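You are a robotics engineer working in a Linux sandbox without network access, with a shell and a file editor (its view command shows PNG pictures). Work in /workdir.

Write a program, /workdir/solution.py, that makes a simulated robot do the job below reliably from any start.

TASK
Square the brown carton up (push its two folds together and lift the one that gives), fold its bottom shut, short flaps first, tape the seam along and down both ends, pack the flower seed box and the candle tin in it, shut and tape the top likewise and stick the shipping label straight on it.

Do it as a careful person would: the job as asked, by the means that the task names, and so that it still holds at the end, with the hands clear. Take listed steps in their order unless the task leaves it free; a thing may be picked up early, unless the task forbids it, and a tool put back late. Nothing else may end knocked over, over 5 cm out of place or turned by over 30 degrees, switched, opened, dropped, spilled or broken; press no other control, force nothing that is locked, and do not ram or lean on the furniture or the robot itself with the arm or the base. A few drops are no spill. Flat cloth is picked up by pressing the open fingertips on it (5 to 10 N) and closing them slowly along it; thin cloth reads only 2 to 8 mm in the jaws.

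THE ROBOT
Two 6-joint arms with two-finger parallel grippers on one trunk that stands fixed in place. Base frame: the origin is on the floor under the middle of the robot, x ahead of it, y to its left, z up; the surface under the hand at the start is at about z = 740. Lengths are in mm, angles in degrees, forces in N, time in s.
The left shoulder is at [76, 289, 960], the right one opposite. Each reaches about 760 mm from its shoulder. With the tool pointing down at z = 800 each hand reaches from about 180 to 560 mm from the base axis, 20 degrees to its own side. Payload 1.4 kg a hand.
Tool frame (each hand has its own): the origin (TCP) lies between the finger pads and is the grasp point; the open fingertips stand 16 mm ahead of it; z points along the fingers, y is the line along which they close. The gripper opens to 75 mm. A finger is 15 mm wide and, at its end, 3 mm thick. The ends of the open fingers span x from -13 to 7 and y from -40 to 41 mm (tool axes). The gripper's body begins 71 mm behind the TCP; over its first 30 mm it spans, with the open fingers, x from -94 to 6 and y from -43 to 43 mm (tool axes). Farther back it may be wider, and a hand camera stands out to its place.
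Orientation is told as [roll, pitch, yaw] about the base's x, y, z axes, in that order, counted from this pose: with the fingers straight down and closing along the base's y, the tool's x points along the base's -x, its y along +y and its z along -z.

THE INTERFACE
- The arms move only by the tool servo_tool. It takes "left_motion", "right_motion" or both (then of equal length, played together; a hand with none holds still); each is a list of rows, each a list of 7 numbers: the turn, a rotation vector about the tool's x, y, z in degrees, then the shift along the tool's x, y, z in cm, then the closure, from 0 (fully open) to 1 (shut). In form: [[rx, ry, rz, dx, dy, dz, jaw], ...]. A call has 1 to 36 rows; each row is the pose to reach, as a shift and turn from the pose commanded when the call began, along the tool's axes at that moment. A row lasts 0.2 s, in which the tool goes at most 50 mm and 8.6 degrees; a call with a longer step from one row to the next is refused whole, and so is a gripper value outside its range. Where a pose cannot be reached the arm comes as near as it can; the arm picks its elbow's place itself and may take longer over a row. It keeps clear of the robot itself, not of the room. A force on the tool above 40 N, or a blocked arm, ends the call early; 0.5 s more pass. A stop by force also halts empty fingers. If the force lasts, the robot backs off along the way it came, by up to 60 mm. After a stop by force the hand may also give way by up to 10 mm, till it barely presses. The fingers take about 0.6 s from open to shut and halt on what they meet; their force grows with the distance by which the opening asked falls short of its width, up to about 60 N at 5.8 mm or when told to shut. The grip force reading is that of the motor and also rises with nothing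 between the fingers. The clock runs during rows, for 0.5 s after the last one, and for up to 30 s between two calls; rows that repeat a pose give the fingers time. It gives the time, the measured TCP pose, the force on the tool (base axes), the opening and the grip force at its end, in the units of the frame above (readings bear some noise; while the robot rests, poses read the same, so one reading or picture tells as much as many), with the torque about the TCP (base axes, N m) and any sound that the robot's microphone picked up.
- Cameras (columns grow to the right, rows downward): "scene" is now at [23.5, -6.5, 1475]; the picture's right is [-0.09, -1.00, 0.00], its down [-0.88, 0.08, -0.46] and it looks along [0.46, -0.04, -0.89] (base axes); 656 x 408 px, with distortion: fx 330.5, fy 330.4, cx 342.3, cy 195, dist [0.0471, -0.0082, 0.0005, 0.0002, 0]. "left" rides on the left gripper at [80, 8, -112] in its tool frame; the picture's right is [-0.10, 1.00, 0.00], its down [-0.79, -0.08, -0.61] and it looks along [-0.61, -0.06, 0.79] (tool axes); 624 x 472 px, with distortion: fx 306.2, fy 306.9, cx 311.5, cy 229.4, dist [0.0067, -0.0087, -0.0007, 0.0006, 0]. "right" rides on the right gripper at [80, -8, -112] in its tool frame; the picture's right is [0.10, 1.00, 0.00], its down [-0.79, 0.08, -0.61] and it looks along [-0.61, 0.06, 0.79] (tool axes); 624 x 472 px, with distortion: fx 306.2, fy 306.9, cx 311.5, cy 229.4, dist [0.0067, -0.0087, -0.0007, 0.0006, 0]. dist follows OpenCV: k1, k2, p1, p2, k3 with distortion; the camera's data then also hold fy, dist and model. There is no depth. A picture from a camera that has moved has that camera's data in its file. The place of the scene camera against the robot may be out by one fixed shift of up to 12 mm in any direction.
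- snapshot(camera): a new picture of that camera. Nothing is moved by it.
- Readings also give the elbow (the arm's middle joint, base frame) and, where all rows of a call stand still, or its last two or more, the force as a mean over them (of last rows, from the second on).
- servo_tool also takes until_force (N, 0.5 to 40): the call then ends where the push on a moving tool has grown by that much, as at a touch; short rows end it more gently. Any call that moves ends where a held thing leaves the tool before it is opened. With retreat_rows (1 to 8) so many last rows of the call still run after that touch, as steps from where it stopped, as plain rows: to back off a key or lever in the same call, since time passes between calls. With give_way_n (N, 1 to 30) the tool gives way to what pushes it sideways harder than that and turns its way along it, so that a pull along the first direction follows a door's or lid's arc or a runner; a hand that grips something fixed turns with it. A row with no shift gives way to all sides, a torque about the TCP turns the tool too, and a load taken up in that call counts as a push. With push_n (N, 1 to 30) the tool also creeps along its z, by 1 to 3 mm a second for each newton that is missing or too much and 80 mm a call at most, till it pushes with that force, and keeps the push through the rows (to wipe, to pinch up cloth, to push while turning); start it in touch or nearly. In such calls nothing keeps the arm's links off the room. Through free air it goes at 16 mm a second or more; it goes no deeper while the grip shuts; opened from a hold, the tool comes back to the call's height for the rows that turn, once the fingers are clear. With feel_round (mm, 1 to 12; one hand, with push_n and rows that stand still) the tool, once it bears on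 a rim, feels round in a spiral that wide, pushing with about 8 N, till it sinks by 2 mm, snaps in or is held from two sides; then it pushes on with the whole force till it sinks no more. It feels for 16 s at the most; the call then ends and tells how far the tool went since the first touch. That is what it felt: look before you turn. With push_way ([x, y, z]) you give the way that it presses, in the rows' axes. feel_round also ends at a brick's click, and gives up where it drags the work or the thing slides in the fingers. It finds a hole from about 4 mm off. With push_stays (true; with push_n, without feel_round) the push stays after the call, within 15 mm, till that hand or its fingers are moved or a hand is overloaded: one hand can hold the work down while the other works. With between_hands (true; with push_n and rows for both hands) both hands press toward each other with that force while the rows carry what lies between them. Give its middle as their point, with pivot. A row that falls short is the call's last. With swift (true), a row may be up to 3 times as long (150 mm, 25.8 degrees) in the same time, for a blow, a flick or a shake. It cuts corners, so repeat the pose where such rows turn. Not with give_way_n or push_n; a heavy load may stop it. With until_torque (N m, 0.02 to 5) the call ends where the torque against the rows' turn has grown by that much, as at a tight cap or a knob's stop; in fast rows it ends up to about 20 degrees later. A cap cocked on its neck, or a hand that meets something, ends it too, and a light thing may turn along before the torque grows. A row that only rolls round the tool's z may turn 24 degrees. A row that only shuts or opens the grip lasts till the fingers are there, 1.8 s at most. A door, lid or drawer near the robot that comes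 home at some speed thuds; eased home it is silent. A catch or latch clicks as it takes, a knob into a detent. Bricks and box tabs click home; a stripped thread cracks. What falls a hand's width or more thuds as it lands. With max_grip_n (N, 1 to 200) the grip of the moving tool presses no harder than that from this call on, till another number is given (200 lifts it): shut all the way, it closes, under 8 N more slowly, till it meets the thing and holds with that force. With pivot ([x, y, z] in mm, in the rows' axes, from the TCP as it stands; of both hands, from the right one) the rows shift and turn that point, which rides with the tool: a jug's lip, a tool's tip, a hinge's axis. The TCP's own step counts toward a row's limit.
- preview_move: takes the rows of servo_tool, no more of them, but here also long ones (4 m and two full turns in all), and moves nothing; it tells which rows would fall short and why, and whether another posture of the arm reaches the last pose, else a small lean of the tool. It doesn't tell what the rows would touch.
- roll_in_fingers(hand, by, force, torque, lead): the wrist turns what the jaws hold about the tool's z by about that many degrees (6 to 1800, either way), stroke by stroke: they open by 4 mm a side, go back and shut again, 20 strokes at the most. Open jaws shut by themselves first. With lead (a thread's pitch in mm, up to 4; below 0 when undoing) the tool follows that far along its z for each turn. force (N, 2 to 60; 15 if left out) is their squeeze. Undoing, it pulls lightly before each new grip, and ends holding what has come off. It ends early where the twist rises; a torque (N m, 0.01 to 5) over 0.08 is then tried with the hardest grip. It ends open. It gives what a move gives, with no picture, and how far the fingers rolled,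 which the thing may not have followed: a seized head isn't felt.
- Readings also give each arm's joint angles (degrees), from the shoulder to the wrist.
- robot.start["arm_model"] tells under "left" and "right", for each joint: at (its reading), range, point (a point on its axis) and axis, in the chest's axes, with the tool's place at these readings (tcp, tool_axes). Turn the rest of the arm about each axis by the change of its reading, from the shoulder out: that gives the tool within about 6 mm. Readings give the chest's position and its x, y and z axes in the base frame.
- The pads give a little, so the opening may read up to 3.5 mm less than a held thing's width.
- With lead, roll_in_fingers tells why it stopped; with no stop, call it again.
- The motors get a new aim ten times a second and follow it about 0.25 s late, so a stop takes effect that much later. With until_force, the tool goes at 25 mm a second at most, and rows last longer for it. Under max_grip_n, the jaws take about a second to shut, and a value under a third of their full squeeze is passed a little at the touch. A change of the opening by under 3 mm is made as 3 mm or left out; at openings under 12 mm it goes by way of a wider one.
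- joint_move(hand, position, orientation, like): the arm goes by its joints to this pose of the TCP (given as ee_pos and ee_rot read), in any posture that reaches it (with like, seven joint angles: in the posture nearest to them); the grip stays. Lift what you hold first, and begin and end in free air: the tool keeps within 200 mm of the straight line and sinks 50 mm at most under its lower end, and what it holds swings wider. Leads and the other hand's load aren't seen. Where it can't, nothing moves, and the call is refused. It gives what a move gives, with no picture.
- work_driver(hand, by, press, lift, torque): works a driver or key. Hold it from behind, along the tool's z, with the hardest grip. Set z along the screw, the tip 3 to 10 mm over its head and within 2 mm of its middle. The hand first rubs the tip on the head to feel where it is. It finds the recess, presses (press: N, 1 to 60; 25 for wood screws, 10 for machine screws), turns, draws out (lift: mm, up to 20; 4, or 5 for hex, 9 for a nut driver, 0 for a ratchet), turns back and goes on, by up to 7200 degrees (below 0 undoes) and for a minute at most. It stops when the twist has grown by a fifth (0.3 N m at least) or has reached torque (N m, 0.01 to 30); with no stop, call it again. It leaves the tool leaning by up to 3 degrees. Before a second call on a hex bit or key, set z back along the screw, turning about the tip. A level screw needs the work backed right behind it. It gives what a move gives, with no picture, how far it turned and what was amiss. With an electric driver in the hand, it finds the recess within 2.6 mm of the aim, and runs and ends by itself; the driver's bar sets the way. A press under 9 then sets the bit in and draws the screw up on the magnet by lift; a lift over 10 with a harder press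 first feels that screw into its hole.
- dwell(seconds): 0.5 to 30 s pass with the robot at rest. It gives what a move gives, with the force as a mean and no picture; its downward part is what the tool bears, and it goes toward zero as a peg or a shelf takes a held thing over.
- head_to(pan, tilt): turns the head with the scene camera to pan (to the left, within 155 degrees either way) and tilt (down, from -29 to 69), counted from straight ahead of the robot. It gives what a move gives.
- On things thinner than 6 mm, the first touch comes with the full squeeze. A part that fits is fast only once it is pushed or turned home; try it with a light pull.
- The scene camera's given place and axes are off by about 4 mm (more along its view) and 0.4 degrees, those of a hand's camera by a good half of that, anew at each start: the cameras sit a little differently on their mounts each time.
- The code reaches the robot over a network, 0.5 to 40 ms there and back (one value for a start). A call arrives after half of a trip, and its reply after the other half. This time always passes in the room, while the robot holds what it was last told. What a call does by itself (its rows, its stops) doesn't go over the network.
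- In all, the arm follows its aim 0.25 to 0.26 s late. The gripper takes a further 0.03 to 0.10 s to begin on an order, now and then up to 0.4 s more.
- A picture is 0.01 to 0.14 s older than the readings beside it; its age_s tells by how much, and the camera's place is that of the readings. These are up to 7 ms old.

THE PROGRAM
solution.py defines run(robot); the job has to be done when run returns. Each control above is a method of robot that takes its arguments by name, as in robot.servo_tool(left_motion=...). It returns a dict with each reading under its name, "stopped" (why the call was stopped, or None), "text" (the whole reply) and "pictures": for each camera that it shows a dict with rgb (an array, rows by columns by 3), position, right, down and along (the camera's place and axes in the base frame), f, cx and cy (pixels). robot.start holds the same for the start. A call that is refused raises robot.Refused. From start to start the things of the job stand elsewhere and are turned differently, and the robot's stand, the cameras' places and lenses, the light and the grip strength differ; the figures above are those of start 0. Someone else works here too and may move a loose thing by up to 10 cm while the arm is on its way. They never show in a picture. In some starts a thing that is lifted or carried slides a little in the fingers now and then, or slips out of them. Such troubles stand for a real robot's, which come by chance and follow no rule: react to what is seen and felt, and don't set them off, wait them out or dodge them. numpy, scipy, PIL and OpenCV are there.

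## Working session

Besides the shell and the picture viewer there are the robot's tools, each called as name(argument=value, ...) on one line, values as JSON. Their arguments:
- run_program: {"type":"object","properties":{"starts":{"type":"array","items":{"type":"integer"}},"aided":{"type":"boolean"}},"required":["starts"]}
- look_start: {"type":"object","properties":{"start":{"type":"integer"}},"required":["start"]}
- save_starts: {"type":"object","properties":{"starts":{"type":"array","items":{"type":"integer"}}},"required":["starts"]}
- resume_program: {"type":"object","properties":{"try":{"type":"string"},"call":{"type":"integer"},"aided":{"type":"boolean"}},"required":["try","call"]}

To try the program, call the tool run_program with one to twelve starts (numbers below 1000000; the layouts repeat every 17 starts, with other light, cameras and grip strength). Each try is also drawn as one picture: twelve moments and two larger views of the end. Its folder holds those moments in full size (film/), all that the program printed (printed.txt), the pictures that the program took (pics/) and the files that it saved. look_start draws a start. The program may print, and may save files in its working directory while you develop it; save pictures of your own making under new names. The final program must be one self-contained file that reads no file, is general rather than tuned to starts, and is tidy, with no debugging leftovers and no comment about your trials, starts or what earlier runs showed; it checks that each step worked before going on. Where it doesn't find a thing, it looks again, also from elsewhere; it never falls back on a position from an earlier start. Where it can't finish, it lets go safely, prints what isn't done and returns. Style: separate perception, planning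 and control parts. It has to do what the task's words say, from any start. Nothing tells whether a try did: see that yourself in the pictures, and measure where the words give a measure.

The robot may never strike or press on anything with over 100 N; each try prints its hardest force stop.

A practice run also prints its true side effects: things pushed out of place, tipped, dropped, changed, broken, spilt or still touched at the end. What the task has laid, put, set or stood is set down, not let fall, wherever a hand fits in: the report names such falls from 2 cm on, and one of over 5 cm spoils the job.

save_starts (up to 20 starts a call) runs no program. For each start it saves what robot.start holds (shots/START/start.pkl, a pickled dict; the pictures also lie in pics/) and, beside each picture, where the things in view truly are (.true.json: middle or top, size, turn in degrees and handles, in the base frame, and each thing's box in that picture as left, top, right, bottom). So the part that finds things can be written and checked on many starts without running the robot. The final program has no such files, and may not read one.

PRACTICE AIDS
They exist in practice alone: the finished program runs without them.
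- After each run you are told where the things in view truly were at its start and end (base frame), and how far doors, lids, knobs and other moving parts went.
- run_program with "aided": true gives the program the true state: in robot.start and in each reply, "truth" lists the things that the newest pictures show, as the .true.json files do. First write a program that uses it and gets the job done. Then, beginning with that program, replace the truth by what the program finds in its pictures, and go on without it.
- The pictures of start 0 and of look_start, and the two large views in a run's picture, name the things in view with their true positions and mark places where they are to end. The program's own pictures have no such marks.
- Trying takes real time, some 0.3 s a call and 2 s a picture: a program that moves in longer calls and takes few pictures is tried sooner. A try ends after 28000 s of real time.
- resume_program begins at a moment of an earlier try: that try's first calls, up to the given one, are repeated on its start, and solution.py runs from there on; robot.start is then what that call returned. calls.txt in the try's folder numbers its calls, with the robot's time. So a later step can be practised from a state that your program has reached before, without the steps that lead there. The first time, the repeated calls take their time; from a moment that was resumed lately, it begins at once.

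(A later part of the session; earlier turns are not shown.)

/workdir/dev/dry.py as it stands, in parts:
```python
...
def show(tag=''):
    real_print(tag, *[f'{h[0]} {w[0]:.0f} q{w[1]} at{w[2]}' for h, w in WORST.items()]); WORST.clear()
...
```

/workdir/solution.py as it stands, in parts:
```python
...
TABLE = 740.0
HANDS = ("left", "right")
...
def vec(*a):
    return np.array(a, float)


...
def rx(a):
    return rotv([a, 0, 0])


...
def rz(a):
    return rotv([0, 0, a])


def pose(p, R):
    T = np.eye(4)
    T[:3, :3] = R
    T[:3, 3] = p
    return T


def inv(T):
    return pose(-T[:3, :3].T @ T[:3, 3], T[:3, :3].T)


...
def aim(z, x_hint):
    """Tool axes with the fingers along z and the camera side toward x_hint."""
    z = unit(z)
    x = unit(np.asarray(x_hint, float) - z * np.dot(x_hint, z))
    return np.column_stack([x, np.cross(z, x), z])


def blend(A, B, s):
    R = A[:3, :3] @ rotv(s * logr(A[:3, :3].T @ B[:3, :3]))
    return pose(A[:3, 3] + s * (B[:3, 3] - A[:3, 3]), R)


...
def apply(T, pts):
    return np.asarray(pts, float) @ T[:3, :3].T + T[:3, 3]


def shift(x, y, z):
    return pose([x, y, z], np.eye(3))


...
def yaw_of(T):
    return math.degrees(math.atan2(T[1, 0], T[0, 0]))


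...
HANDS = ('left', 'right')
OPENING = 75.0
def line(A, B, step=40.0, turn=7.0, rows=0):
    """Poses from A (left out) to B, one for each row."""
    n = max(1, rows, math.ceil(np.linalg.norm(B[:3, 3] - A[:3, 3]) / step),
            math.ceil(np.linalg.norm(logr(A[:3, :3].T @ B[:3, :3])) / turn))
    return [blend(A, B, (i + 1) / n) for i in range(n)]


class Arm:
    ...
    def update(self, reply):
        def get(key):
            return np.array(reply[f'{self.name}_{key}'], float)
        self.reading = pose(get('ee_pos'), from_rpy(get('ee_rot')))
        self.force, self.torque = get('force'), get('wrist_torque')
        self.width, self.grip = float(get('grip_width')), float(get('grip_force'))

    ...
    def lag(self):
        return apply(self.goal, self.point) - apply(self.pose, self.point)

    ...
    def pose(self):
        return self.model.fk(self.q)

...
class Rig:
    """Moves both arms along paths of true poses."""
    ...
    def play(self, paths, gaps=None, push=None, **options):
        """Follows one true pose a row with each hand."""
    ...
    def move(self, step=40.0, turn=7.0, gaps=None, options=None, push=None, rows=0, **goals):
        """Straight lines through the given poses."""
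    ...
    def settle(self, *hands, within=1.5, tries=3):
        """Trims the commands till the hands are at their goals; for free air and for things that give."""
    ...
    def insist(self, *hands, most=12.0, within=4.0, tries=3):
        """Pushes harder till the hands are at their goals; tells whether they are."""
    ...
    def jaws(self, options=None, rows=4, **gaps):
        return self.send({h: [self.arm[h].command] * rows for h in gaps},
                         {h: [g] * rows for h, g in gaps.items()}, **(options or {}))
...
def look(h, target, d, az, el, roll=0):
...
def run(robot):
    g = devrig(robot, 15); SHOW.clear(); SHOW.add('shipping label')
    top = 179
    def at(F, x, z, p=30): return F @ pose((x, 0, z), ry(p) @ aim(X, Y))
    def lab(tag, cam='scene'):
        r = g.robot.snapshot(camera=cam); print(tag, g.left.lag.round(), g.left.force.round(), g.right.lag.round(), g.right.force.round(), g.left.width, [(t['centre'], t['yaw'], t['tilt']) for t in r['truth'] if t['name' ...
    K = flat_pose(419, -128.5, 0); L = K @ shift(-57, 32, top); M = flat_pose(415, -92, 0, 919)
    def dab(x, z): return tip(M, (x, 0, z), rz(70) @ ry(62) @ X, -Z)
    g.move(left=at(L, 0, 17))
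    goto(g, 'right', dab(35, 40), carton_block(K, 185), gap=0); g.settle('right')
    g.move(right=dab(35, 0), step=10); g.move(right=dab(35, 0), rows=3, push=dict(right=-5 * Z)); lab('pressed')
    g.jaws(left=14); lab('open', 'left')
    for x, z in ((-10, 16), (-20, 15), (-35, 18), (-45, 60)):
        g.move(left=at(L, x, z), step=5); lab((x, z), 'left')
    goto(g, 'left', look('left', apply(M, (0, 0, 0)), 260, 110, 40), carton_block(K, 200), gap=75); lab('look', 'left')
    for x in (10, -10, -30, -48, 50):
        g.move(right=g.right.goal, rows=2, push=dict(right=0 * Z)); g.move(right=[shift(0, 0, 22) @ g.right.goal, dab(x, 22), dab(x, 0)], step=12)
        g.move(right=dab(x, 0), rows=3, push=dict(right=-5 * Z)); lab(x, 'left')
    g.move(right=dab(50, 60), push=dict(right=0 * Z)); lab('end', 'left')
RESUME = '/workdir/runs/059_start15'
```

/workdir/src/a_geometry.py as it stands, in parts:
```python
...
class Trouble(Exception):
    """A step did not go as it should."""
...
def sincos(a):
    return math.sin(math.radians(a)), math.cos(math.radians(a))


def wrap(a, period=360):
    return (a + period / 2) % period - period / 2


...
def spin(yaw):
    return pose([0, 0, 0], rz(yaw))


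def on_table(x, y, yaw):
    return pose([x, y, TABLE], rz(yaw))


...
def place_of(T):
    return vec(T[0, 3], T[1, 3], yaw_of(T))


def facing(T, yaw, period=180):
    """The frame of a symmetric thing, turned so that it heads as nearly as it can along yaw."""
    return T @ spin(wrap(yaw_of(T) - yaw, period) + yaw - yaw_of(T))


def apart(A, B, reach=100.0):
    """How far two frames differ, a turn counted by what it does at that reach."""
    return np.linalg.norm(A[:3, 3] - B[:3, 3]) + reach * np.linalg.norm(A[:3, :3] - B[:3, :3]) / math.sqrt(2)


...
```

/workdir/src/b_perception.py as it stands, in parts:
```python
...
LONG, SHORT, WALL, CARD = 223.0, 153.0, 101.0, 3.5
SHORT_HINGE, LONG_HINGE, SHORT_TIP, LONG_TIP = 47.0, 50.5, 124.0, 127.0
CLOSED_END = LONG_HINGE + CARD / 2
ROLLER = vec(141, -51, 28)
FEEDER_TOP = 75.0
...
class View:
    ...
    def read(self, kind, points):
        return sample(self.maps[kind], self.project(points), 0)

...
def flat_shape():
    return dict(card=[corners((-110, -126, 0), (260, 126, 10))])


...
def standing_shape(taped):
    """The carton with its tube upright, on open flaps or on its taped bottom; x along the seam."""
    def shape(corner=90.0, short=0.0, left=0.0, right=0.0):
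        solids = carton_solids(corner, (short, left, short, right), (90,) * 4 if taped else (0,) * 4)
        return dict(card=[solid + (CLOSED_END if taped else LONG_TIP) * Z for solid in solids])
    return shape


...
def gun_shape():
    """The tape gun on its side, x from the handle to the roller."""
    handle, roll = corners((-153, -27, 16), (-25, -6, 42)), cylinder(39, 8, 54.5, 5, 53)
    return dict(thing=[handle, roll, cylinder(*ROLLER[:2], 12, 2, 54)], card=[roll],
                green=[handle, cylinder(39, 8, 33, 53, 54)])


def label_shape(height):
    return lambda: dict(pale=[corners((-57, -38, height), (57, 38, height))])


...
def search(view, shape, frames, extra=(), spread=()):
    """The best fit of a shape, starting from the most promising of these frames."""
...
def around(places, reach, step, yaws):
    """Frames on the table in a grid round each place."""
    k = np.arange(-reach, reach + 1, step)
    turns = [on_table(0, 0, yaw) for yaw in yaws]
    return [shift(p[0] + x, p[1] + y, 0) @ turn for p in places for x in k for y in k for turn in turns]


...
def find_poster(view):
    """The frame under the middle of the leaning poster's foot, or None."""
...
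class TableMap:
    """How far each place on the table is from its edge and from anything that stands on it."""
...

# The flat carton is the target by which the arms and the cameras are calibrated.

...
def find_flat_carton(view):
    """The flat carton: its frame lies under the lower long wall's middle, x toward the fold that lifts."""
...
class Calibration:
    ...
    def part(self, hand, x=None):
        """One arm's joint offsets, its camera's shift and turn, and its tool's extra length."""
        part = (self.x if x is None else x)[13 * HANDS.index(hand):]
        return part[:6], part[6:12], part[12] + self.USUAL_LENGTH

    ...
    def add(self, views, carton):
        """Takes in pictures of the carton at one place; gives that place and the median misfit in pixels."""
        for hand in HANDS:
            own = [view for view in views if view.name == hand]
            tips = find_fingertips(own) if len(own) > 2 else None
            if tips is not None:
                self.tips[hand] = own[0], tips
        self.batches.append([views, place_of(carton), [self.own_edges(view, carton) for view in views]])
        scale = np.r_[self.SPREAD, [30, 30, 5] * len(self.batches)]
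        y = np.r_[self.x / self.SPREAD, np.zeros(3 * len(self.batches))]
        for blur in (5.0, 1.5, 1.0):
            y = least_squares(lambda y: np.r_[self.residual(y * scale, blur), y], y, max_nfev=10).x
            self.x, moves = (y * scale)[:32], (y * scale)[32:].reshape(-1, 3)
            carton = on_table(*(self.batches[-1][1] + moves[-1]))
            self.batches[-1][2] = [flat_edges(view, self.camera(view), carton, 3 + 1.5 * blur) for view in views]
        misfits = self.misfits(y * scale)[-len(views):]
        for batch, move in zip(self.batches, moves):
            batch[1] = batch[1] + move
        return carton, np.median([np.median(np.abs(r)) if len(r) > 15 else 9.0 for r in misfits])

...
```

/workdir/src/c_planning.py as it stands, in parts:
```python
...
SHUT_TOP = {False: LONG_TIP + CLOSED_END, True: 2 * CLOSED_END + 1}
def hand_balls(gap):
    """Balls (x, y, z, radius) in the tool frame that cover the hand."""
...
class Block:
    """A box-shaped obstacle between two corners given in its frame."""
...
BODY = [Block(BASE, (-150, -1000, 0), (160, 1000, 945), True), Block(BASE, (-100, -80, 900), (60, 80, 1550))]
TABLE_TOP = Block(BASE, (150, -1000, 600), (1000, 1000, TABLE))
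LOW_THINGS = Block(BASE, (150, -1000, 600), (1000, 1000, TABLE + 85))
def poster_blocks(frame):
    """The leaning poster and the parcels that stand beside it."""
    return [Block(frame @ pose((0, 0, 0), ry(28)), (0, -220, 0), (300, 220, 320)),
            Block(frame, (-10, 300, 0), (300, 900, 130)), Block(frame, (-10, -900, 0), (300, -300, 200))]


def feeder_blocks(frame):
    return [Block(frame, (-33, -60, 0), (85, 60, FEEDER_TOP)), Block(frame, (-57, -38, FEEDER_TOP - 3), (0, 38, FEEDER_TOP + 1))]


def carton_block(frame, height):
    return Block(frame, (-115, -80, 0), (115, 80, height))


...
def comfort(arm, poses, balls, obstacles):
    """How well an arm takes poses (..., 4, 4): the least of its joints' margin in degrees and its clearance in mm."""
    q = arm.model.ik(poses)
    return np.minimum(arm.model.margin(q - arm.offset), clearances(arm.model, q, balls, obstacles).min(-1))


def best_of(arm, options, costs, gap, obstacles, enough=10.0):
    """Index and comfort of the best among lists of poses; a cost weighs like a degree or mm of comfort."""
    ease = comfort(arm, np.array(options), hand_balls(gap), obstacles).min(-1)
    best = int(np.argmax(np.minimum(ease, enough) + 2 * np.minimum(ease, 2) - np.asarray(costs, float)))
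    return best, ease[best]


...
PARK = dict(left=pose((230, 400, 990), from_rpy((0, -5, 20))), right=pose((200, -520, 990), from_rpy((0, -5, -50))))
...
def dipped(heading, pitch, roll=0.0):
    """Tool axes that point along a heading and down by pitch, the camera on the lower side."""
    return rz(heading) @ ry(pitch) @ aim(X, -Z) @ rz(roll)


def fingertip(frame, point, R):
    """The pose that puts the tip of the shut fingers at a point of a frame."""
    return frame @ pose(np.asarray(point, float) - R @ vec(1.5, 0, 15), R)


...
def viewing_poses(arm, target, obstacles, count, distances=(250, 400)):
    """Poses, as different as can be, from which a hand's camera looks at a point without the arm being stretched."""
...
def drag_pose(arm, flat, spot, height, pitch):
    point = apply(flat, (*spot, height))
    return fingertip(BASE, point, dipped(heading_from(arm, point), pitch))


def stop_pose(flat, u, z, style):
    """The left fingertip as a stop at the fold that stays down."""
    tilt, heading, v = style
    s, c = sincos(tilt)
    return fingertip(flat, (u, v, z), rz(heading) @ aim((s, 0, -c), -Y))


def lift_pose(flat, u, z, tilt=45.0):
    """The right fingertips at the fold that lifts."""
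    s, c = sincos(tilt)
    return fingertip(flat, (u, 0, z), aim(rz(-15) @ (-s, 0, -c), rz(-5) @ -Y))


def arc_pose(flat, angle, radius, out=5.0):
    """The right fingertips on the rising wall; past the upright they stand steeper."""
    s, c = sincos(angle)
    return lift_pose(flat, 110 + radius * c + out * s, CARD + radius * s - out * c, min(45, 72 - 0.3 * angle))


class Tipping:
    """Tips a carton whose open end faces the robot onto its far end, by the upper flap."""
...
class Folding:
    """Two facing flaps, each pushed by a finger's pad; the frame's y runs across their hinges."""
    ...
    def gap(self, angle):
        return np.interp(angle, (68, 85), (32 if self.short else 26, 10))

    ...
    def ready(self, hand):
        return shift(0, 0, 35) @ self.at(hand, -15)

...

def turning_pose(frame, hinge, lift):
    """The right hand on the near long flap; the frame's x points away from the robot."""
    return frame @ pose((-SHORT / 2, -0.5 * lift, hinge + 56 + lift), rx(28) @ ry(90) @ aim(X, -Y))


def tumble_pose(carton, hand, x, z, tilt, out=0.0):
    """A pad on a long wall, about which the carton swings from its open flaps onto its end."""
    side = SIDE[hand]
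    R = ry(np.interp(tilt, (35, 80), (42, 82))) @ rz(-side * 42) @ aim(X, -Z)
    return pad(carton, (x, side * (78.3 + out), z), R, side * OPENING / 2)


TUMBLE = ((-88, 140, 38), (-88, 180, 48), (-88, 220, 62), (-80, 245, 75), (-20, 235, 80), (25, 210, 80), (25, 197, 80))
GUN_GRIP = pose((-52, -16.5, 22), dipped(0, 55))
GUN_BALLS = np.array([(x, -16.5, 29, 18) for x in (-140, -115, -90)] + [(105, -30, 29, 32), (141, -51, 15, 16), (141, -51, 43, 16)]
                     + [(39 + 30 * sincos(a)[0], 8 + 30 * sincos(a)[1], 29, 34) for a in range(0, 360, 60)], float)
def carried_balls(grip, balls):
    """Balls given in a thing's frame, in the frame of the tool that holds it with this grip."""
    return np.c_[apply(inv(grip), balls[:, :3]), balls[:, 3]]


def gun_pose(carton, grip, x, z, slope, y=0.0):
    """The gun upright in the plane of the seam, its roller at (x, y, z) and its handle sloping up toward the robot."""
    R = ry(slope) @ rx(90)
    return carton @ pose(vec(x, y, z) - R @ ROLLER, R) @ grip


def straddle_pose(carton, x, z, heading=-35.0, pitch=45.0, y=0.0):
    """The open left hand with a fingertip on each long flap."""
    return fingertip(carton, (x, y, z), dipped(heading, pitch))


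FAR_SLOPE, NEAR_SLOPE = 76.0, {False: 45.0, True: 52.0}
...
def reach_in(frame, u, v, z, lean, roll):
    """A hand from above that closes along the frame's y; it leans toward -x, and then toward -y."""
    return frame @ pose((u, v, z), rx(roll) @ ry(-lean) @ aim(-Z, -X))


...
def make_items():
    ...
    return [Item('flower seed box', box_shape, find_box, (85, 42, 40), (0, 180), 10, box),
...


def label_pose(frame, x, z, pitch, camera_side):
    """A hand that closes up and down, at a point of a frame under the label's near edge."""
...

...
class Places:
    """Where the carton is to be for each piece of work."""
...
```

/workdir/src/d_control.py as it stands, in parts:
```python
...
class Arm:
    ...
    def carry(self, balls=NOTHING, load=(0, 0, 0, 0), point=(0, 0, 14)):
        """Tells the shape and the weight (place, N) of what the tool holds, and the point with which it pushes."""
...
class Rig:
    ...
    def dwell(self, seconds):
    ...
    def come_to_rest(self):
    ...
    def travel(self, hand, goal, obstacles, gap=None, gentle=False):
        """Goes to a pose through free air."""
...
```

```bash
cd /workdir/src; python3 - <<'E'
s=open('c_planning.py').read()
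a=s.index('def turning_pose'); b=s.index('def tumble_pose')
s=s[:a]+'''def flap_grips(upright):
    """Grips from above on the standing long flaps, in the carton's frame."""
    height = (CLOSED_END if upright else LONG_TIP) + LONG_HINGE + 56
    return [pose((0, side * SHORT / 2, height), dipped(heading, pitch))
            for side, heading, pitch in product((-1, 1), (0, 180), (60, 70, 80, 90))]


'''+s[b:]
open('c_planning.py','w').write(s)
E
cat > e_job.py <<'E'
# ========================================================================================= the job

class Taping:
    """One strip of tape: up the far wall, along the seam and down the near wall, the left hand holding the flaps."""

    def __init__(self, rig, carton, grip, upright, obstacles):
        self.rig, self.carton, self.grip, self.obstacles = rig, carton, grip, obstacles
        self.top, self.near = SHUT_TOP[upright], NEAR_SLOPE[upright]
        self.bias = np.zeros(3)
        self.stuck_at = None

    def roller(self):
        return apply(inv(self.carton) @ self.rig.right.pose, self.rig.right.point)

    def roll(self, x, z, slope, push=(0, 0, 0), rows=2):
        """Moves the roller, z counted from the top, and steers it back to the seam; gives the sounds heard."""
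        heard = len(self.rig.sounds)
        goal = gun_pose(self.carton, self.grip, x + self.bias[0], self.top + z + self.bias[2], slope, self.bias[1])
        self.rig.move(dict(right=goal), 10, 4, rows, push=dict(right=self.carton[:3, :3] @ vec(*push)))
        self.bias[1] = np.clip(self.bias[1] - 0.7 * self.roller()[1], -25, 25)
        return self.rig.sounds[heard:]

    def hold(self, x, heading, pitch, lift):
        rig = self.rig
        block = carton_block(self.carton, self.top + lift - 25)
        rig.travel('left', straddle_pose(self.carton, x, self.top + lift, heading, pitch), [*self.obstacles, block], OPENING)
        rig.settle('left')
        rig.move(dict(left=straddle_pose(self.carton, x, self.top + 2, heading, pitch)), 8, push=dict(left=-13 * Z))

    def let_go(self, *way):
        self.rig.move(dict(left=shift(0, 0, 6) @ self.rig.left.goal), rows=4, push=dict(left=0 * Z))
        self.rig.move(dict(left=list(way)), 20)

    def start(self):
        block = carton_block(self.carton, self.top + 50)
        self.rig.travel('right', gun_pose(self.carton, self.grip, 150, self.top + 10, 62), [*self.obstacles, block], gentle=True)
        self.rig.settle('right')

    def far_wall(self):
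        self.hold(-20, -35, 45, 75)
        self.rig.move(dict(right=gun_pose(self.carton, self.grip, 142, self.top - 50, FAR_SLOPE)), 15)
        self.rig.settle('right')
        self.roll(122, -52, FAR_SLOPE, rows=3)
        self.roll(125, -52, FAR_SLOPE, (-4.5, 0, 0), 4)
        for z in (-42, -32, -22, -12):
            self.roll(125, z, FAR_SLOPE, (-4.5, 0, 0))
        self.bias[0] = np.clip(self.roller()[0] - 122.5, -12, 12)
        self.roll(127, -10, FAR_SLOPE, rows=4)
        self.roll(127, 16, 74)
        self.roll(102, 16, 72)
        self.roll(102, 9, 72)
        self.roll(102, 9, 72, (0, 0, -5), 4)
        self.bias[2] = np.clip(self.roller()[2] - self.top - 7.5, -6, 6)
        self.stuck_at = 112.0

    def along(self, x, end):
        """Rolls along the top; where no tape is heard to come off for a while, it goes back and presses harder."""
        force = 5.0
        while x > end:
            x = max(x - 12, end)
            slope = np.interp(x, (-76, -56, 56), (self.near + 3, self.near + 5, 72))
            if 'rip' in self.roll(x, 9, slope, (-1, 0, -force)):
                self.stuck_at = x
            elif self.stuck_at - x > 45:
                force += 2
                if force > 11:
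                    raise Trouble('the tape does not come off the roll')
                self.roll(x, 18, slope, rows=3)
                x = self.stuck_at = min(self.stuck_at + 12, 102)
                self.roll(x, 18, slope)
                self.roll(x, 9, slope, (0, 0, -force), 4)

    def near_wall(self):
        self.rig.press(2, left=self.carton[:3, :3] @ vec(-3, 0, -13))
        self.roll(-102, 16, self.near, rows=4)
        for x, z in ((-133, 16), (-133, -14), (-120, -14)):
            self.roll(x, z, self.near)
        self.roll(-123, -14, self.near, (4.5, 0, 0), 4)
        for z in (-24, -34, -44, -54, -60):
            self.roll(-123, z, self.near, (4.5, 0, 0))
        for slope in self.near + np.arange(4, 25, 4):
            if 'snap' in self.roll(-123, -60, slope, (4.5, 0, 0)):
                break
        self.roll(-140, -55, slope, rows=4)
        self.rig.move(dict(right=gun_pose(self.carton, self.grip, -160, self.top + 40, min(slope, 60))), 20)

    def lay(self):
        self.far_wall()
        self.along(102, 56)
        self.let_go(straddle_pose(self.carton, -50, self.top + 50), straddle_pose(self.carton, -20, self.top + 80, y=150))
        self.along(56, -52)
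        self.hold(40, -60, 40, 40)
        self.along(-52, -100)
        self.near_wall()
        self.let_go(straddle_pose(self.carton, 20, self.top + 70, -60, 40, 100))


class Job:
    """The steps of the job. Each looks first, acts if it has to, and is called again till it sees its aim reached."""
    HEAD = (-14, 54)
    STATES = dict(lying=(lying_shape, (85,), (10,), 160), inverted=(standing_shape(False), None, (3, 10, 10, 10), 256),
                  tumbled=(tumbled_shape, (), (), 230), upright=(standing_shape(True), None, (3, 10, 10, 10), 182))

    def __init__(self, robot):
        self.rig = Rig(robot)
        self.items = make_items()
        self.tall = poster_blocks(on_table(640, -150, 0))
        self.feeder = self.gun = self.table = self.places = self.view = None
        self.state, self.carton = 'flat', None
        self.flaps = (0, 0, 0)
        self.holding = {}
        self.squeeze, self.creep = 15.0, 20.0
        self.strips = 0

    def steps(self):
        box, tin = self.items
        return [('look over the table', self.survey), ('calibrate', self.calibrate), ('plan the places', self.plan_places),
                (f'set the {box.name} aside', lambda: self.set_aside(box)), (f'set the {tin.name} aside', lambda: self.set_aside(tin)),
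                ('bring the carton within reach', self.fetch), ('calibrate at the work place', self.calibrate),
                ('square the carton up', self.square), ('stand it bottom up', self.invert),
                ('fold the bottom shut', lambda: self.fold_end(False)), ('tape the bottom', lambda: self.tape_end(False)),
                ('turn the carton over', self.turn_over),
                (f'pack the {box.name}', lambda: self.pack(box)), (f'pack the {tin.name}', lambda: self.pack(tin)),
                ('fold the top shut', lambda: self.fold_end(True)), ('tape the top', lambda: self.tape_end(True)),
                ('stick the label on', self.label)]

    # What is in the way, and looking.

    def carton_blocks(self):
        if self.carton is None:
            return []
        if self.state == 'flat':
            return [Block(self.carton.frame, (-112, -127, 0), (262, 127, 12))]
        height = self.STATES[self.state][3]
        if self.state in ('lying', 'tumbled'):
            half = 115 if self.state == 'lying' else 80
            return [Block(self.carton.frame, (-128, -half, 0), (128, half, height))]
        return [carton_block(self.carton.frame, height - 76 * (1 - sincos(min(self.flaps))[1]))]

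    def in_transit(self):
        return [LOW_THINGS, *self.tall, *self.carton_blocks()]

    def at_table(self, but=None):
        loose = [item.block() for item in self.items if item is not but and not item.packed]
        return [*self.tall, *feeder_blocks(self.feeder), *loose, *BODY]

    def go(self, hand, goal, gap=None, gentle=False):
        """Travels to a pose; the other arm makes way if it has to."""
        try:
            self.rig.travel(hand, goal, self.in_transit(), gap, gentle)
        except OutOfReach:
            self.park(OTHER[hand])
            self.rig.travel(hand, goal, self.in_transit(), gap, gentle)

    def park(self, *hands):
        for hand in sorted(hands or HANDS, key=lambda hand: -self.rig.arm[hand].goal[2, 3]):
            if apart(self.rig.arm[hand].goal, PARK[hand]) > 40:
                self.view = None
                self.rig.travel(hand, PARK[hand], self.in_transit(), gentle=hand in self.holding)

    def overview(self):
        self.park()
        if self.view is None:
            self.view = self.rig.look()
        return self.view

    def find(self, name, finder, least=0.45):
        """Looks for a thing: from the head as it stands, then with the head turned."""
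        seen = finder(self.overview())
        if seen.quality < least:
            for head in (self.HEAD, (12, 56), (-35, 52), (-10, 66)):
                self.rig.robot.head_to(pan=head[0], tilt=head[1])
                seen = finder(self.rig.look())
                if seen.quality >= least:
                    break
            self.rig.robot.head_to(pan=self.HEAD[0], tilt=self.HEAD[1])
            self.view = None
        if seen.quality < least:
            raise Trouble(f'the {name} is not to be seen')
        return seen

    def observe(self, *states):
        """Finds the carton and tells in which of these states it is."""
        fits = {}

        def finder(view):
            for state in states:
                if state == 'flat':
                    fits[state] = find_flat_carton(view)
                    continue
                shape, extra, spread, _ = self.STATES[state]
                yaws = range(-90, 90, 6) if extra is None else range(-42, 43, 6)
                frames = around([self.carton.frame[:3, 3]], 132, 12, yaws)
                fits[state] = search(view, shape, frames, (90, *self.flaps) if extra is None else extra, spread)
            return max(fits.values(), key=lambda seen: seen.quality)

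        self.carton = self.find('carton', finder)
        self.state = next(state for state in states if fits[state] is self.carton)
        return self.state

    def confirm(self):
        """With the hands about to touch the carton, checks that it still is where it was seen."""
        seen, view = self.carton, self.rig.look()
        shape = flat_shape if self.state == 'flat' else lambda: self.STATES[self.state][0](*seen.extra)
        now = refine(view, shape, seen.frame)
        if now.quality < 0.3 or apart(now.frame, seen.frame) > 16:
            raise Trouble('the carton has been moved')

    def approach(self, hand, name, shape, frame, ready, gap):
        """Goes to a pose in a thing's frame and looks at the thing from there; gives the thing's frame."""
        for _ in range(3):
            self.go(hand, frame @ ready, gap)
            self.rig.settle(hand)
            seen = refine(self.rig.look(hand), shape, frame, margin=60)
            if seen.quality < 0.4:
                break
            found = pose(seen.frame[:3, 3], frame[:3, :3]) if shape is tin_shape else seen.frame
            if apart(found, frame) < 18:
                return found
            frame = found
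        raise Trouble(f'the {name} has been moved')

    # Getting ready.

    def survey(self):
        self.rig.robot.head_to(pan=self.HEAD[0], tilt=self.HEAD[1])
        self.observe('flat')
        poster = find_poster(self.overview())
        if poster is not None:
            self.tall = poster_blocks(poster)
        return True

    def calibrate(self):
        rig = self.rig
        self.observe('flat')
        before, views = self.carton.frame, []
        for hand in HANDS:
            for goal in viewing_poses(rig.arm[hand], apply(before, (75, 0, 10)), [*self.in_transit(), *BODY], 5):
                try:
                    rig.travel(hand, goal, self.in_transit(), OPENING)
                except OutOfReach:
                    continue
                rig.come_to_rest()
                views.append(rig.look(hand))
            self.park()
        self.observe('flat')
        if apart(self.carton.frame, before) > 4:
            raise Trouble('the carton has been moved')
        calibration = copy.copy(rig.calibration)
        _, misfit = calibration.add([self.overview(), *views], before)
        if misfit > 1.5:
            raise Trouble('the pictures of the carton do not agree')
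        rig.calibration = calibration
        for hand, arm in rig.arm.items():
            offset, _, length = calibration.part(hand)
            arm.calibrate(offset, length)
        self.view.T = calibration.camera(self.view)
        return True

    def plan_places(self):
        self.observe('flat')
        self.feeder = self.find('shipping label', find_feeder).frame
        for item in self.items:
            item.frame = self.find(item.name, item.find).frame
        view = self.overview()
        poster = find_poster(view)
        if poster is not None:
            self.tall = poster_blocks(poster)
        loose = [apply(item.frame, item.shape()['thing'][0]) for item in self.items]
        self.table = TableMap(view, [apply(self.carton.frame, flat_shape()['card'][0]), *loose])
        self.places = Places(self.rig.arm, self.table, [*self.tall, *feeder_blocks(self.feeder), *BODY], self.items)
        return True

    # The two things to be packed.

    def best_grip(self, hand, item, frame, leans, rolls):
        grips = item.grips(leans, rolls)
        options = [[frame @ grip, shift(0, 0, 70) @ frame @ grip] for grip, _, _ in grips]
        obstacles = [TABLE_TOP, *self.at_table(item), *(self.carton_blocks() if self.state != 'flat' else [])]
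        best, ease = best_of(self.rig.arm[hand], options, [0.05 * lean + 0.3 * abs(roll) for _, lean, roll in grips], OPENING, obstacles)
        return grips[best][0], ease

    def pick(self, hand, item, grip):
        rig = self.rig
        item.frame = self.approach(hand, item.name, item.shape, item.frame, shift(0, 0, 70) @ grip, OPENING)
        rig.move({hand: shift(0, 0, 25) @ item.frame @ grip}, 15)
        rig.settle(hand, tries=1)
        rig.move({hand: item.frame @ grip}, 10)
        if abs(rig.grip(hand, item.force) - item.size[1] + 1.5) > 6:
            raise Trouble(f'the {item.name} is not between the fingers')
        self.holding[hand] = item, grip
        rig.arm[hand].carry(carried_balls(grip, item.balls()))
        rig.move({hand: shift(0, 0, 100) @ item.frame @ grip}, 15)

    def release(self, hand, gap):
        self.rig.jaws(hand, gap, 5)
        self.rig.arm[hand].carry()
        del self.holding[hand]

    def free_spot(self, hand, item, grip):
        """A frame at the left of the table where this grip can set the thing down and the left hand take it again."""
        others = [other.frame[:3, 3] for other in self.items if other is not item and not other.packed]
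        spots = [vec(x, y, TABLE) for x in range(240, 541, 20) for y in np.arange(self.places.busy_to + 25, 420, 20)]
        spots = [p for p in spots if all(math.dist(p, other) > 110 for other in others)]
        spots = sorted(spots, key=lambda p: 0.1 * math.dist(p[:2], (360, 220)) - min(self.table.room(p[None])[0], 60))[:40]
        frames = np.array([on_table(p[0], p[1], yaw) for p in spots for yaw in range(-180, 180, 20)])
        obstacles, balls = [TABLE_TOP, *self.at_table(item)], hand_balls(OPENING)
        down = comfort(self.rig.arm[hand], frames @ grip, balls, obstacles)
        again = np.max([comfort(self.rig.left, frames @ g, balls, obstacles) for g, _, _ in item.grips([item.lean], [0])[::3 if len(item.headings) > 2 else 1]], 0)
        room = np.minimum(self.table.room(frames[:, :3, 3]), 60)
        return frames[np.argmax(2 * np.minimum(down, 10) + 2 * np.minimum(again, 10) + 0.5 * room - 0.002 * np.arange(len(frames)))]

    def put_down(self, hand):
        rig = self.rig
        item, grip = self.holding[hand]
        level = reach_in(spin(yaw_of(grip @ pose((0, 0, 0), aim(-Z, -X).T))), 0, 0, 32, 0, 0)
        spot = self.free_spot(hand, item, grip)
        self.go(hand, shift(0, 0, 90) @ spot @ grip, gentle=True)
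        rig.move({hand: shift(0, 0, 15) @ spot @ grip}, 15)
        rig.settle(hand)
        rig.move({hand: shift(0, 0, -1) @ spot @ grip}, 5)
        self.release(hand, OPENING)
        item.frame = spot
        rig.move({hand: shift(0, 0, 80) @ spot @ grip}, 20)

    def move_item(self, item):
        choices = {hand: self.best_grip(hand, item, item.frame, range(0, 51, 10), (0, -10, 10, -20, 20)) for hand in HANDS}
        hand = 'left' if choices['left'][1] > min(choices['right'][1], 4) - 1 else 'right'
        self.pick(hand, item, choices[hand][0])
        self.put_down(hand)

    def set_aside(self, item):
        item.frame = self.find(item.name, item.find).frame
        if item.frame[1, 3] > self.places.busy_to and self.best_grip('left', item, item.frame, [item.lean], [0])[1] > 5:
            return True
        self.move_item(item)
        return False

    def pack(self, item):
        rig = self.rig
        self.observe('upright')
        if item.packed:
            seen = item.find(self.overview())
            inside = seen.frame is None or np.all(np.abs(apply(inv(self.carton.frame), seen.frame[:3, 3])[:2]) < (125, 100))
            item.packed = inside or seen.quality < 0.5
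            return item.packed
        if not self.relocate(self.places.top_across):
            return False
        item.frame = self.find(item.name, item.find).frame
        grip, ease = self.best_grip('left', item, item.frame, [item.lean], [0])
        if ease < 2:
            self.move_item(item)
            return False
        self.pick('left', item, grip)
        way = [reach_in(facing(self.carton.frame, -90), *point) for point in item.way]
        self.go('left', way[0], gentle=True)
        rig.settle('left')
        self.confirm()
        for goal in way[1:]:
            rig.move(dict(left=goal), 10, 3)
            if np.linalg.norm(rig.left.lag) > 14:
                raise Trouble(f'the {item.name} does not go in')
        self.release('left', item.size[1] + 7)
        item.packed = True
        rig.move(dict(left=way[-2::-1]), 12, 3)
        return False

    # From a flat carton to a tube that stands bottom up.

    def fetch(self):
        """Drags the flat carton to its place with a fingertip of each hand."""
        rig = self.rig
        self.observe('flat')
        start, goal = self.carton.frame, self.places.flat
        if apart(start, goal, 200) < 28:
            return True
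        spots = dict(left=[(-50, 0), (-70, -50), (-85, -100)], right=[(200, 0), (220, 50), (235, 100)])
        styles = list(product(range(3), (65, 58, 50)))
        ease = {hand: np.array([comfort(arm, np.array([drag_pose(arm, frame, spots[hand][i], z, pitch) for frame in (start, goal) for z in (8, 60)]),
                                        hand_balls(0), self.at_table()).min() for i, pitch in styles]).reshape(3, 3)
                for hand, arm in rig.arm.items()}
        worth = {hand: np.minimum(e, 8) - (0, 1, 3) for hand, e in ease.items()}
        i = int(np.argmax(sum(w.max(1) for w in worth.values()) - (0, 0.5, 1)))

        def at(frame, z):
            return {hand: drag_pose(arm, frame, spots[hand][i], z, (65, 58, 50)[worth[hand][i].argmax()]) for hand, arm in rig.arm.items()}

        for hand in HANDS:
            self.go(hand, at(start, 60)[hand], 0)
        rig.move(at(start, 22), 15)
        rig.settle(*HANDS)
        self.confirm()
        rig.move(at(start, 8), rows=4, push=dict(left=-4 * Z, right=-4 * Z))
        extra = min(12 / np.linalg.norm(goal[:3, 3] - start[:3, 3]), 0.5)
        way = [at(frame, 8) for frame in line(start, blend(start, goal, 1 + extra), 10, 2.5)]
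        rig.play({hand: [poses[hand] for poses in way] for hand in HANDS})
        rig.press(2, left=0 * Z, right=0 * Z)
        self.carton.frame = goal
        rig.move(at(goal, 70), 20)
        return False

    def square(self):
        """Pushes the two folds together, lifts the one that gives and bends the tube past square, as it springs back."""
        rig = self.rig
        if self.observe('flat', 'lying') == 'lying':
            corner, flat = self.carton.extra[0], self.carton.frame @ spin(-90)
            if corner > 80:
                return True
        elif apart(self.carton.frame, self.places.flat, 200) > 45:
            return self.fetch() and False
        else:
            corner, flat = 0.0, self.carton.frame
        styles = list(product((45, 38, 52), (0, 12, 24, -12), (0, -15, -30)))
        options = [[stop_pose(flat, u, z, style) for u, z in ((-125, 60), (-113, 1), (-150, 3))] for style in styles]
        costs = [0.1 * abs(tilt - 45) + 0.05 * abs(heading) + 0.05 * abs(v) for tilt, heading, v in styles]
        style = styles[best_of(rig.left, options, costs, 0, self.at_table())[0]]
        along = flat[:3, 0]

        def stop(u, z):
            return stop_pose(flat, u, z, style)

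        def begin(out):
            return arc_pose(flat, corner - 8, 150, out) if corner else lift_pose(flat, 267 + out / 4, 2 * out - 28)

        self.go('left', stop(-128, 60), 0)
        self.go('right', begin(45), 7)
        rig.move(dict(left=stop(-121, 10), right=begin(20)), 15)
        rig.settle(*HANDS)
        self.confirm()
        rig.move(dict(left=stop(-121, 1), right=begin(20 if corner else 13.5)), 3, push=dict(left=-1 * Z, right=-1 * Z))
        if not corner:
            rig.move(dict(left=stop(-113, 1), right=lift_pose(flat, 264, -1)), rows=6,
                     push=dict(left=6 * along - 2 * Z, right=-6 * along - 2 * Z))
            rig.move(dict(left=stop(-113, 1), right=lift_pose(flat, 264, 10)), rows=4,
                     push=dict(left=self.squeeze * along - 3 * Z, right=-self.squeeze * along))
            self.squeeze = min(self.squeeze + 4, 27)
        for angle, force in ((12, 12), (25, 6), (45, 3), (70, 1), (90, 0)):
            if angle > corner:
                rig.move(dict(left=stop(-113, 1), right=arc_pose(flat, angle, np.interp(angle, (45, 90), (150, 143)))), 10,
                         push=dict(left=force * along - 4 * Z, right=-force * along))
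        rig.move(dict(right=arc_pose(flat, 95, 141, 6)), rows=3, push=dict(right=-4 * Z))
        rig.move(dict(left=stop(-113, 2)), push=dict(left=0 * Z))
        rig.move(dict(left=stop(-150, 3)), 8)
        rig.move(dict(left=[stop(-190, 90), stop(-260, 150)]), 25)
        for angle in (110, 125, 137):
            rig.move(dict(right=arc_pose(flat, angle, 143)), 8, push=dict(right=-4 * Z if angle < 120 else -3 * Z))
        rig.dwell(17)
        rig.move(dict(right=[arc_pose(flat, angle, 143) for angle in (130, 115, 100, 90)]), 10, push=dict(right=-1 * Z))
        rig.move(dict(right=[arc_pose(flat, 80, 170), lift_pose(flat, 200, 200)]), 10, push=dict(right=0 * Z))
        self.state, self.carton.frame = 'lying', flat @ spin(90)
        return False

    def tip_up(self, goal, far, height):
        """Pinches the upper flap and tips the carton onto its far end; the flap stays in the hand."""
        rig = self.rig
        tipping = Tipping(self.carton.frame, goal, far, height)
        self.go('right', tipping.before(100, 55), 45)
        rig.move(dict(right=tipping.before(96, 7)))
        rig.settle('right')
        self.confirm()
        rig.move(dict(right=[tipping.before(55, 7), tipping.at(0)]), 15)
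        if not 1.5 < rig.grip('right', 15) < 7:
            raise Trouble('the flap is not between the fingers')
        rig.play(dict(right=[tipping.at(share) for share in np.linspace(0, 1, 25)[1:]]))

    def leave_flap(self, hand):
        self.rig.jaws(hand, 25)
        self.rig.move({hand: shift(0, 0, 15) @ self.rig.arm[hand].goal @ shift(0, 0, -35)}, 20)

    def invert(self):
        if self.observe('lying', 'inverted') == 'inverted':
            return True
        self.tip_up(self.places.bottom_across @ spin(90), LONG_TIP, SHORT + CARD / 2)
        self.state, self.carton.frame = 'inverted', self.places.bottom_across
        self.leave_flap('right')
        return False

    # Shutting an end.

    def relocate(self, place):
        """Tells whether the carton is at a place; if not, takes it there by a standing flap."""
        rig, start = self.rig, self.carton.frame
        if apart(start, facing(place, yaw_of(start))) < 22:
            return True
        turn = wrap(yaw_of(place) - yaw_of(start), 180)
        goals = [pose(place[:3, 3], start[:3, :3] @ rz(a)) for a in (turn, turn - math.copysign(180, turn)) if abs(a) < 120]
        choices = list(product(goals, flap_grips(self.state == 'upright')))
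        options = [[start @ grip @ shift(0, 0, -55)] + [blend(start, goal, s) @ grip for s in np.linspace(0, 1, 7)]
                   + [goal @ grip @ shift(0, 0, -50)] for goal, grip in choices]
        best = {hand: best_of(arm, options, np.zeros(len(options)), 35, [*self.tall, *BODY], 20) for hand, arm in rig.arm.items()}
        hand = max(HANDS, key=lambda hand: best[hand][1])
        goal, grip = choices[best[hand][0]]
        self.go(hand, start @ grip @ shift(0, 0, -55), 35)
        rig.settle(hand)
        self.confirm()
        rig.move({hand: start @ grip}, 15)
        if not 1.5 < rig.grip(hand, 15) < 7:
            raise Trouble('the flap is not between the fingers')
        rig.play({hand: [frame @ grip for frame in line(start, goal, 10, 4.5)]})
        self.carton.frame = goal
        self.leave_flap(hand)
        return False

    def fold(self, short, upright):
        """Folds two facing flaps at once and holds them a while, as the creases set slowly."""
        rig = self.rig
        fold = Folding(self.carton.frame, short, upright)
        R, force = fold.frame[:3, :3], 4.0 if short else 6.0
        for hand in HANDS[::-1]:
            self.go(hand, fold.ready(hand), fold.gap(0))
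        rig.settle(*HANDS, tries=1)
        self.confirm()
        rig.move({hand: fold.at(hand, -12) for hand in HANDS})
        rig.settle(*HANDS)
        marks = [a for a in (-12, 0, 10, 20, 35, 50, 65, 90, 115, 140) if a < fold.end - 8] + [fold.end]
        for begin, end in zip(marks, marks[1:]):
            angles = np.linspace(begin, end, int((end - begin) / 5) + 1)[1:]
            push = {hand: R @ (vec(0, -side, -0.3) * force if end == 10 else rx(side * (end - begin)) @ R.T @ rig.arm[hand].push)
                    for hand, side in SIDE.items()}
            rig.play({hand: [fold.at(hand, a) for a in angles] for hand in HANDS}, {hand: fold.gap(angles) for hand in HANDS}, push)
            if end > 0 and rig.insist(*HANDS, most=force + 4) > 14:
                break
        else:
            rig.dwell(self.creep if short else 6)
        back = np.linspace(end, min(end, max(end / 2, 70)) - 5, 9)[1:]
        rig.play({hand: [fold.at(hand, a) for a in back] for hand in HANDS}, push=dict(left=0 * Z, right=0 * Z))
        rig.move({hand: fold.ready(hand) for hand in HANDS}, 20)
        return end == fold.end

    def fold_end(self, upright):
        self.observe('upright' if upright else 'inverted')
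        across, along = (self.places.top_across, self.places.top_along) if upright else (self.places.bottom_across, self.places.bottom_along)
        if self.flaps[1]:
            return min(self.carton.extra[2:]) > 25
        if not self.flaps[0]:
            if self.relocate(across) and self.fold(True, upright):
                self.flaps = (88, 0, 0)
        elif self.relocate(along):
            self.flaps = (88, 50, 50) if self.fold(False, upright) else (0, 0, 0)
            self.strips = 0
        return False

    def take_gun(self):
        rig = self.rig
        self.gun = self.find('tape gun', find_gun).frame
        self.gun = self.approach('right', 'tape gun', gun_shape, self.gun, shift(0, 0, 80) @ GUN_GRIP, 55)
        rig.move(dict(right=shift(0, 0, 25) @ self.gun @ GUN_GRIP), 15)
        rig.settle('right', tries=1)
        rig.move(dict(right=self.gun @ GUN_GRIP), 10)
        rig.settle('right', tries=1)
        if not 12 < rig.grip('right', 200) < 28:
            raise Trouble('the tape gun is not between the fingers')
        self.holding['right'] = None, GUN_GRIP
        back = inv(GUN_GRIP)
        rig.right.carry(carried_balls(GUN_GRIP, GUN_BALLS), (*apply(back, (20, -5, 28)), 4.3), apply(back, ROLLER))
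        rig.move(dict(right=shift(0, 0, 110) @ self.gun @ GUN_GRIP), 15)

    def put_gun_back(self):
        rig = self.rig
        goal = self.gun @ self.holding['right'][1]
        self.go('right', shift(0, 0, 90) @ goal, gentle=True)
        rig.move(dict(right=shift(0, 0, 15) @ goal), 15)
        rig.settle('right')
        rig.move(dict(right=shift(0, 0, -1) @ goal), 4)
        rig.right.carry()
        rig.move(dict(right=goal), rows=2)
        self.release('right', 45)
        rig.move(dict(right=shift(0, 0, 80) @ goal), 20)

    def taped(self, upright):
        """Whether the flaps are seen to be shut, with tape along the seam and down the near wall."""
        carton, top, view = facing(self.carton.frame, 0), SHUT_TOP[upright], self.overview()
        seam = np.array([(x, y, top) for x in range(-100, 101, 10) for y in (-10, 10)], float)
        end = np.array([(-LONG / 2 - 2, y, top - z) for z in range(8, 30, 4) for y in (-10, 0, 10)], float)
        shares = [tape_share(view, apply(carton, p), apply(carton, np.vstack([p + 48 * Y, p - 48 * Y]))) for p in (seam, end)]
        return min(self.carton.extra[2:]) > 72 and shares[0] > 0.8 and shares[1] > 0.5

    def tape_end(self, upright):
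        self.observe('upright' if upright else 'inverted')
        if self.strips and self.taped(upright):
            return True
        if self.strips > 2:
            raise Trouble('the tape does not hold')
        self.take_gun()
        taping = Taping(self.rig, facing(self.carton.frame, 0), GUN_GRIP, upright, [LOW_THINGS, *self.tall])
        taping.start()
        self.confirm()
        self.strips += 1
        taping.lay()
        self.flaps = (88, 90, 90)
        self.put_gun_back()
        return False

    # Turning the carton over.

    def tumble(self):
        """Lifts the carton between two pads by one end, so that it swings onto the other."""
        rig, carton = self.rig, facing(self.carton.frame, 0)

        def at(*where):
            return {hand: tumble_pose(carton, hand, *where) for hand in HANDS}

        for hand in HANDS[::-1]:
            self.go(hand, at(-88, 195, 55, 18)[hand], OPENING)
        rig.move(at(-88, 115, 35, 12), 15)
        rig.settle(*HANDS)
        self.confirm()
        rig.move(at(-88, 115, 35, -2), rows=3)
        rig.move(at(-88, 115, 35), rows=4, push={hand: -4 * side * carton[:3, 1] for hand, side in SIDE.items()})
        for where in TUMBLE:
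            rig.move(at(*where), 8, 3)
        rig.move(at(25, 198, 80, 3), rows=4, push=dict(left=0 * Z, right=0 * Z))
        rig.move(at(25, 205, 80, 15), 10)
        self.state, self.carton.frame = 'tumbled', carton @ shift(35, 0, 0)
        rig.move(at(15, 260, 70, 30), 20)

    def turn_over(self):
        self.flaps = (0, 0, 0) if self.state == 'upright' else self.flaps
        state = self.observe(*dict(inverted=('inverted',), tumbled=('tumbled', 'inverted'), upright=('upright', 'tumbled'))[self.state])
        if state == 'inverted':
            self.tumble()
        elif state == 'tumbled':
            middle, place = self.places.bottom_along, self.places.top_across
            self.tip_up(middle, CLOSED_END, LONG + CARD / 2)
            grip = inv(middle) @ self.rig.right.goal
            self.state, self.carton.frame = 'upright', place
            self.rig.play(dict(right=[frame @ grip for frame in line(middle, place, 10, 4.5)]))
            self.leave_flap('right')
        return state == 'upright'

    # The label.

    def label(self):
        rig = self.rig
        self.observe('upright')
        carton, top = facing(self.carton.frame, 0), SHUT_TOP[True]
        stuck = search(self.overview(), label_shape(top), [carton @ shift(x, y, 0) for x in range(-40, 41, 10) for y in range(-50, 51, 10)])
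        if stuck.quality > 0.5:
            return True
        self.feeder = self.find('shipping label', find_feeder).frame
        choices = list(product(HANDS, (1, -1)))

        def target(hand):
            return carton @ shift(0, 30 * SIDE[hand], top)

        def ease(hand, camera):
            edge, over = self.feeder @ shift(-57, 0, FEEDER_TOP), target(hand) @ shift(-49, 0, 0)
            poses = [label_pose(frame, x, z, pitch, camera) for frame, x, z, pitch in
                     ((edge, -35, 30, 34), (edge, 0, 4, 27), (edge, -50, 130, 30), (over, 0, 80, 30), (over, -35, 17, 30))]
            return comfort(rig.arm[hand], np.array(poses), hand_balls(26), [TABLE_TOP, *self.tall, *self.carton_blocks(), *BODY]).min()

        hand, camera = max(choices, key=lambda choice: min(ease(*choice), 8) + SIDE[choice[0]] * 0.5)
        other = OTHER[hand]
        self.feeder = self.approach(hand, 'shipping label', feeder_shape, self.feeder, label_pose(BASE, -90, FEEDER_TOP + 75, 45, camera), 26)
        edge = self.feeder @ shift(-57, 0, FEEDER_TOP)
        rig.move({hand: [label_pose(edge, -35, 30, 34, camera), label_pose(edge, -24, 6, 30, camera)]}, 20)
        rig.settle(hand)
        rig.move({hand: label_pose(edge, 0, 4, 27, camera)}, 8)
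        rig.grip(hand, 15)
        rig.move({hand: [label_pose(edge, x, z, 30, camera) for x, z in ((-5, 10), (-15, 20), (-30, 40), (-45, 70), (-50, 130))]}, 6)
        rig.arm[hand].carry(np.array([(0, 0, 60, 45.0)]))
        over = target(hand) @ shift(-49, 0, 0)
        self.go(hand, label_pose(over, 0, 95, 30, camera), gentle=True)
        rig.settle(hand)
        self.confirm()
        rig.move({hand: label_pose(over, 0, 17, 30, camera)}, 6)
        rig.arm[hand].carry()

        def dab(x, y, z):
            return fingertip(target(hand), (x, y, z), dipped(70 * SIDE[hand], 62))

        def press(x, y):
            rig.move({other: [dab(x, y, 20), dab(x, y, 0)]}, 10)
            rig.press(**{other: -5 * Z})

        def lift():
            rig.press(2, **{other: 0 * Z})
            rig.move({other: shift(0, 0, 20) @ rig.arm[other].goal}, 12)

        rig.travel(other, dab(35, 0, 40), self.in_transit(), 0)
        rig.settle(other)
        press(35, 0)
        rig.jaws(hand, 14)
        rig.move({hand: [label_pose(over, x, z, 30, camera) for x, z in ((-10, 16), (-20, 15), (-35, 18), (-45, 60))]}, 5)
        self.park(hand)
        for x, y in ((10, 0), (-15, 0), (-42, 22), (-42, -22), (45, -22), (45, 22)):
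            lift()
            press(x, y)
        lift()
        return False

    # Getting out of trouble.

    def withdraw(self):
        """Lifts the hands clear of the work and sets down what they hold."""
        rig = self.rig
        for hand, arm in rig.arm.items():
            if hand in self.holding and arm.width < 8:
                self.release(hand, 30)
            if apart(arm.pose, PARK[hand]) > 60:
                arm.goal, arm.push = arm.pose, np.zeros(3)
                rig.move({hand: arm.pose}, rows=4, gaps=None if hand in self.holding else {hand: max(arm.gap, min(arm.width + 12, OPENING))})
                rig.move({hand: shift(0, 0, 50) @ arm.goal @ shift(0, 0, -30)}, 15)
        for hand, (item, _) in list(self.holding.items()):
            self.put_down(hand) if item else self.put_gun_back()
        self.view = None
        self.park()

    def attempt(self, step):
        troubles = 0
        for _ in range(9):
            try:
                if step():
                    return True
            except Trouble as trouble:
                print('trouble:', trouble)
                troubles += 1
                for _ in range(3):
                    try:
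                        self.withdraw()
                        break
                    except Trouble as more:
                        print('trouble:', more)
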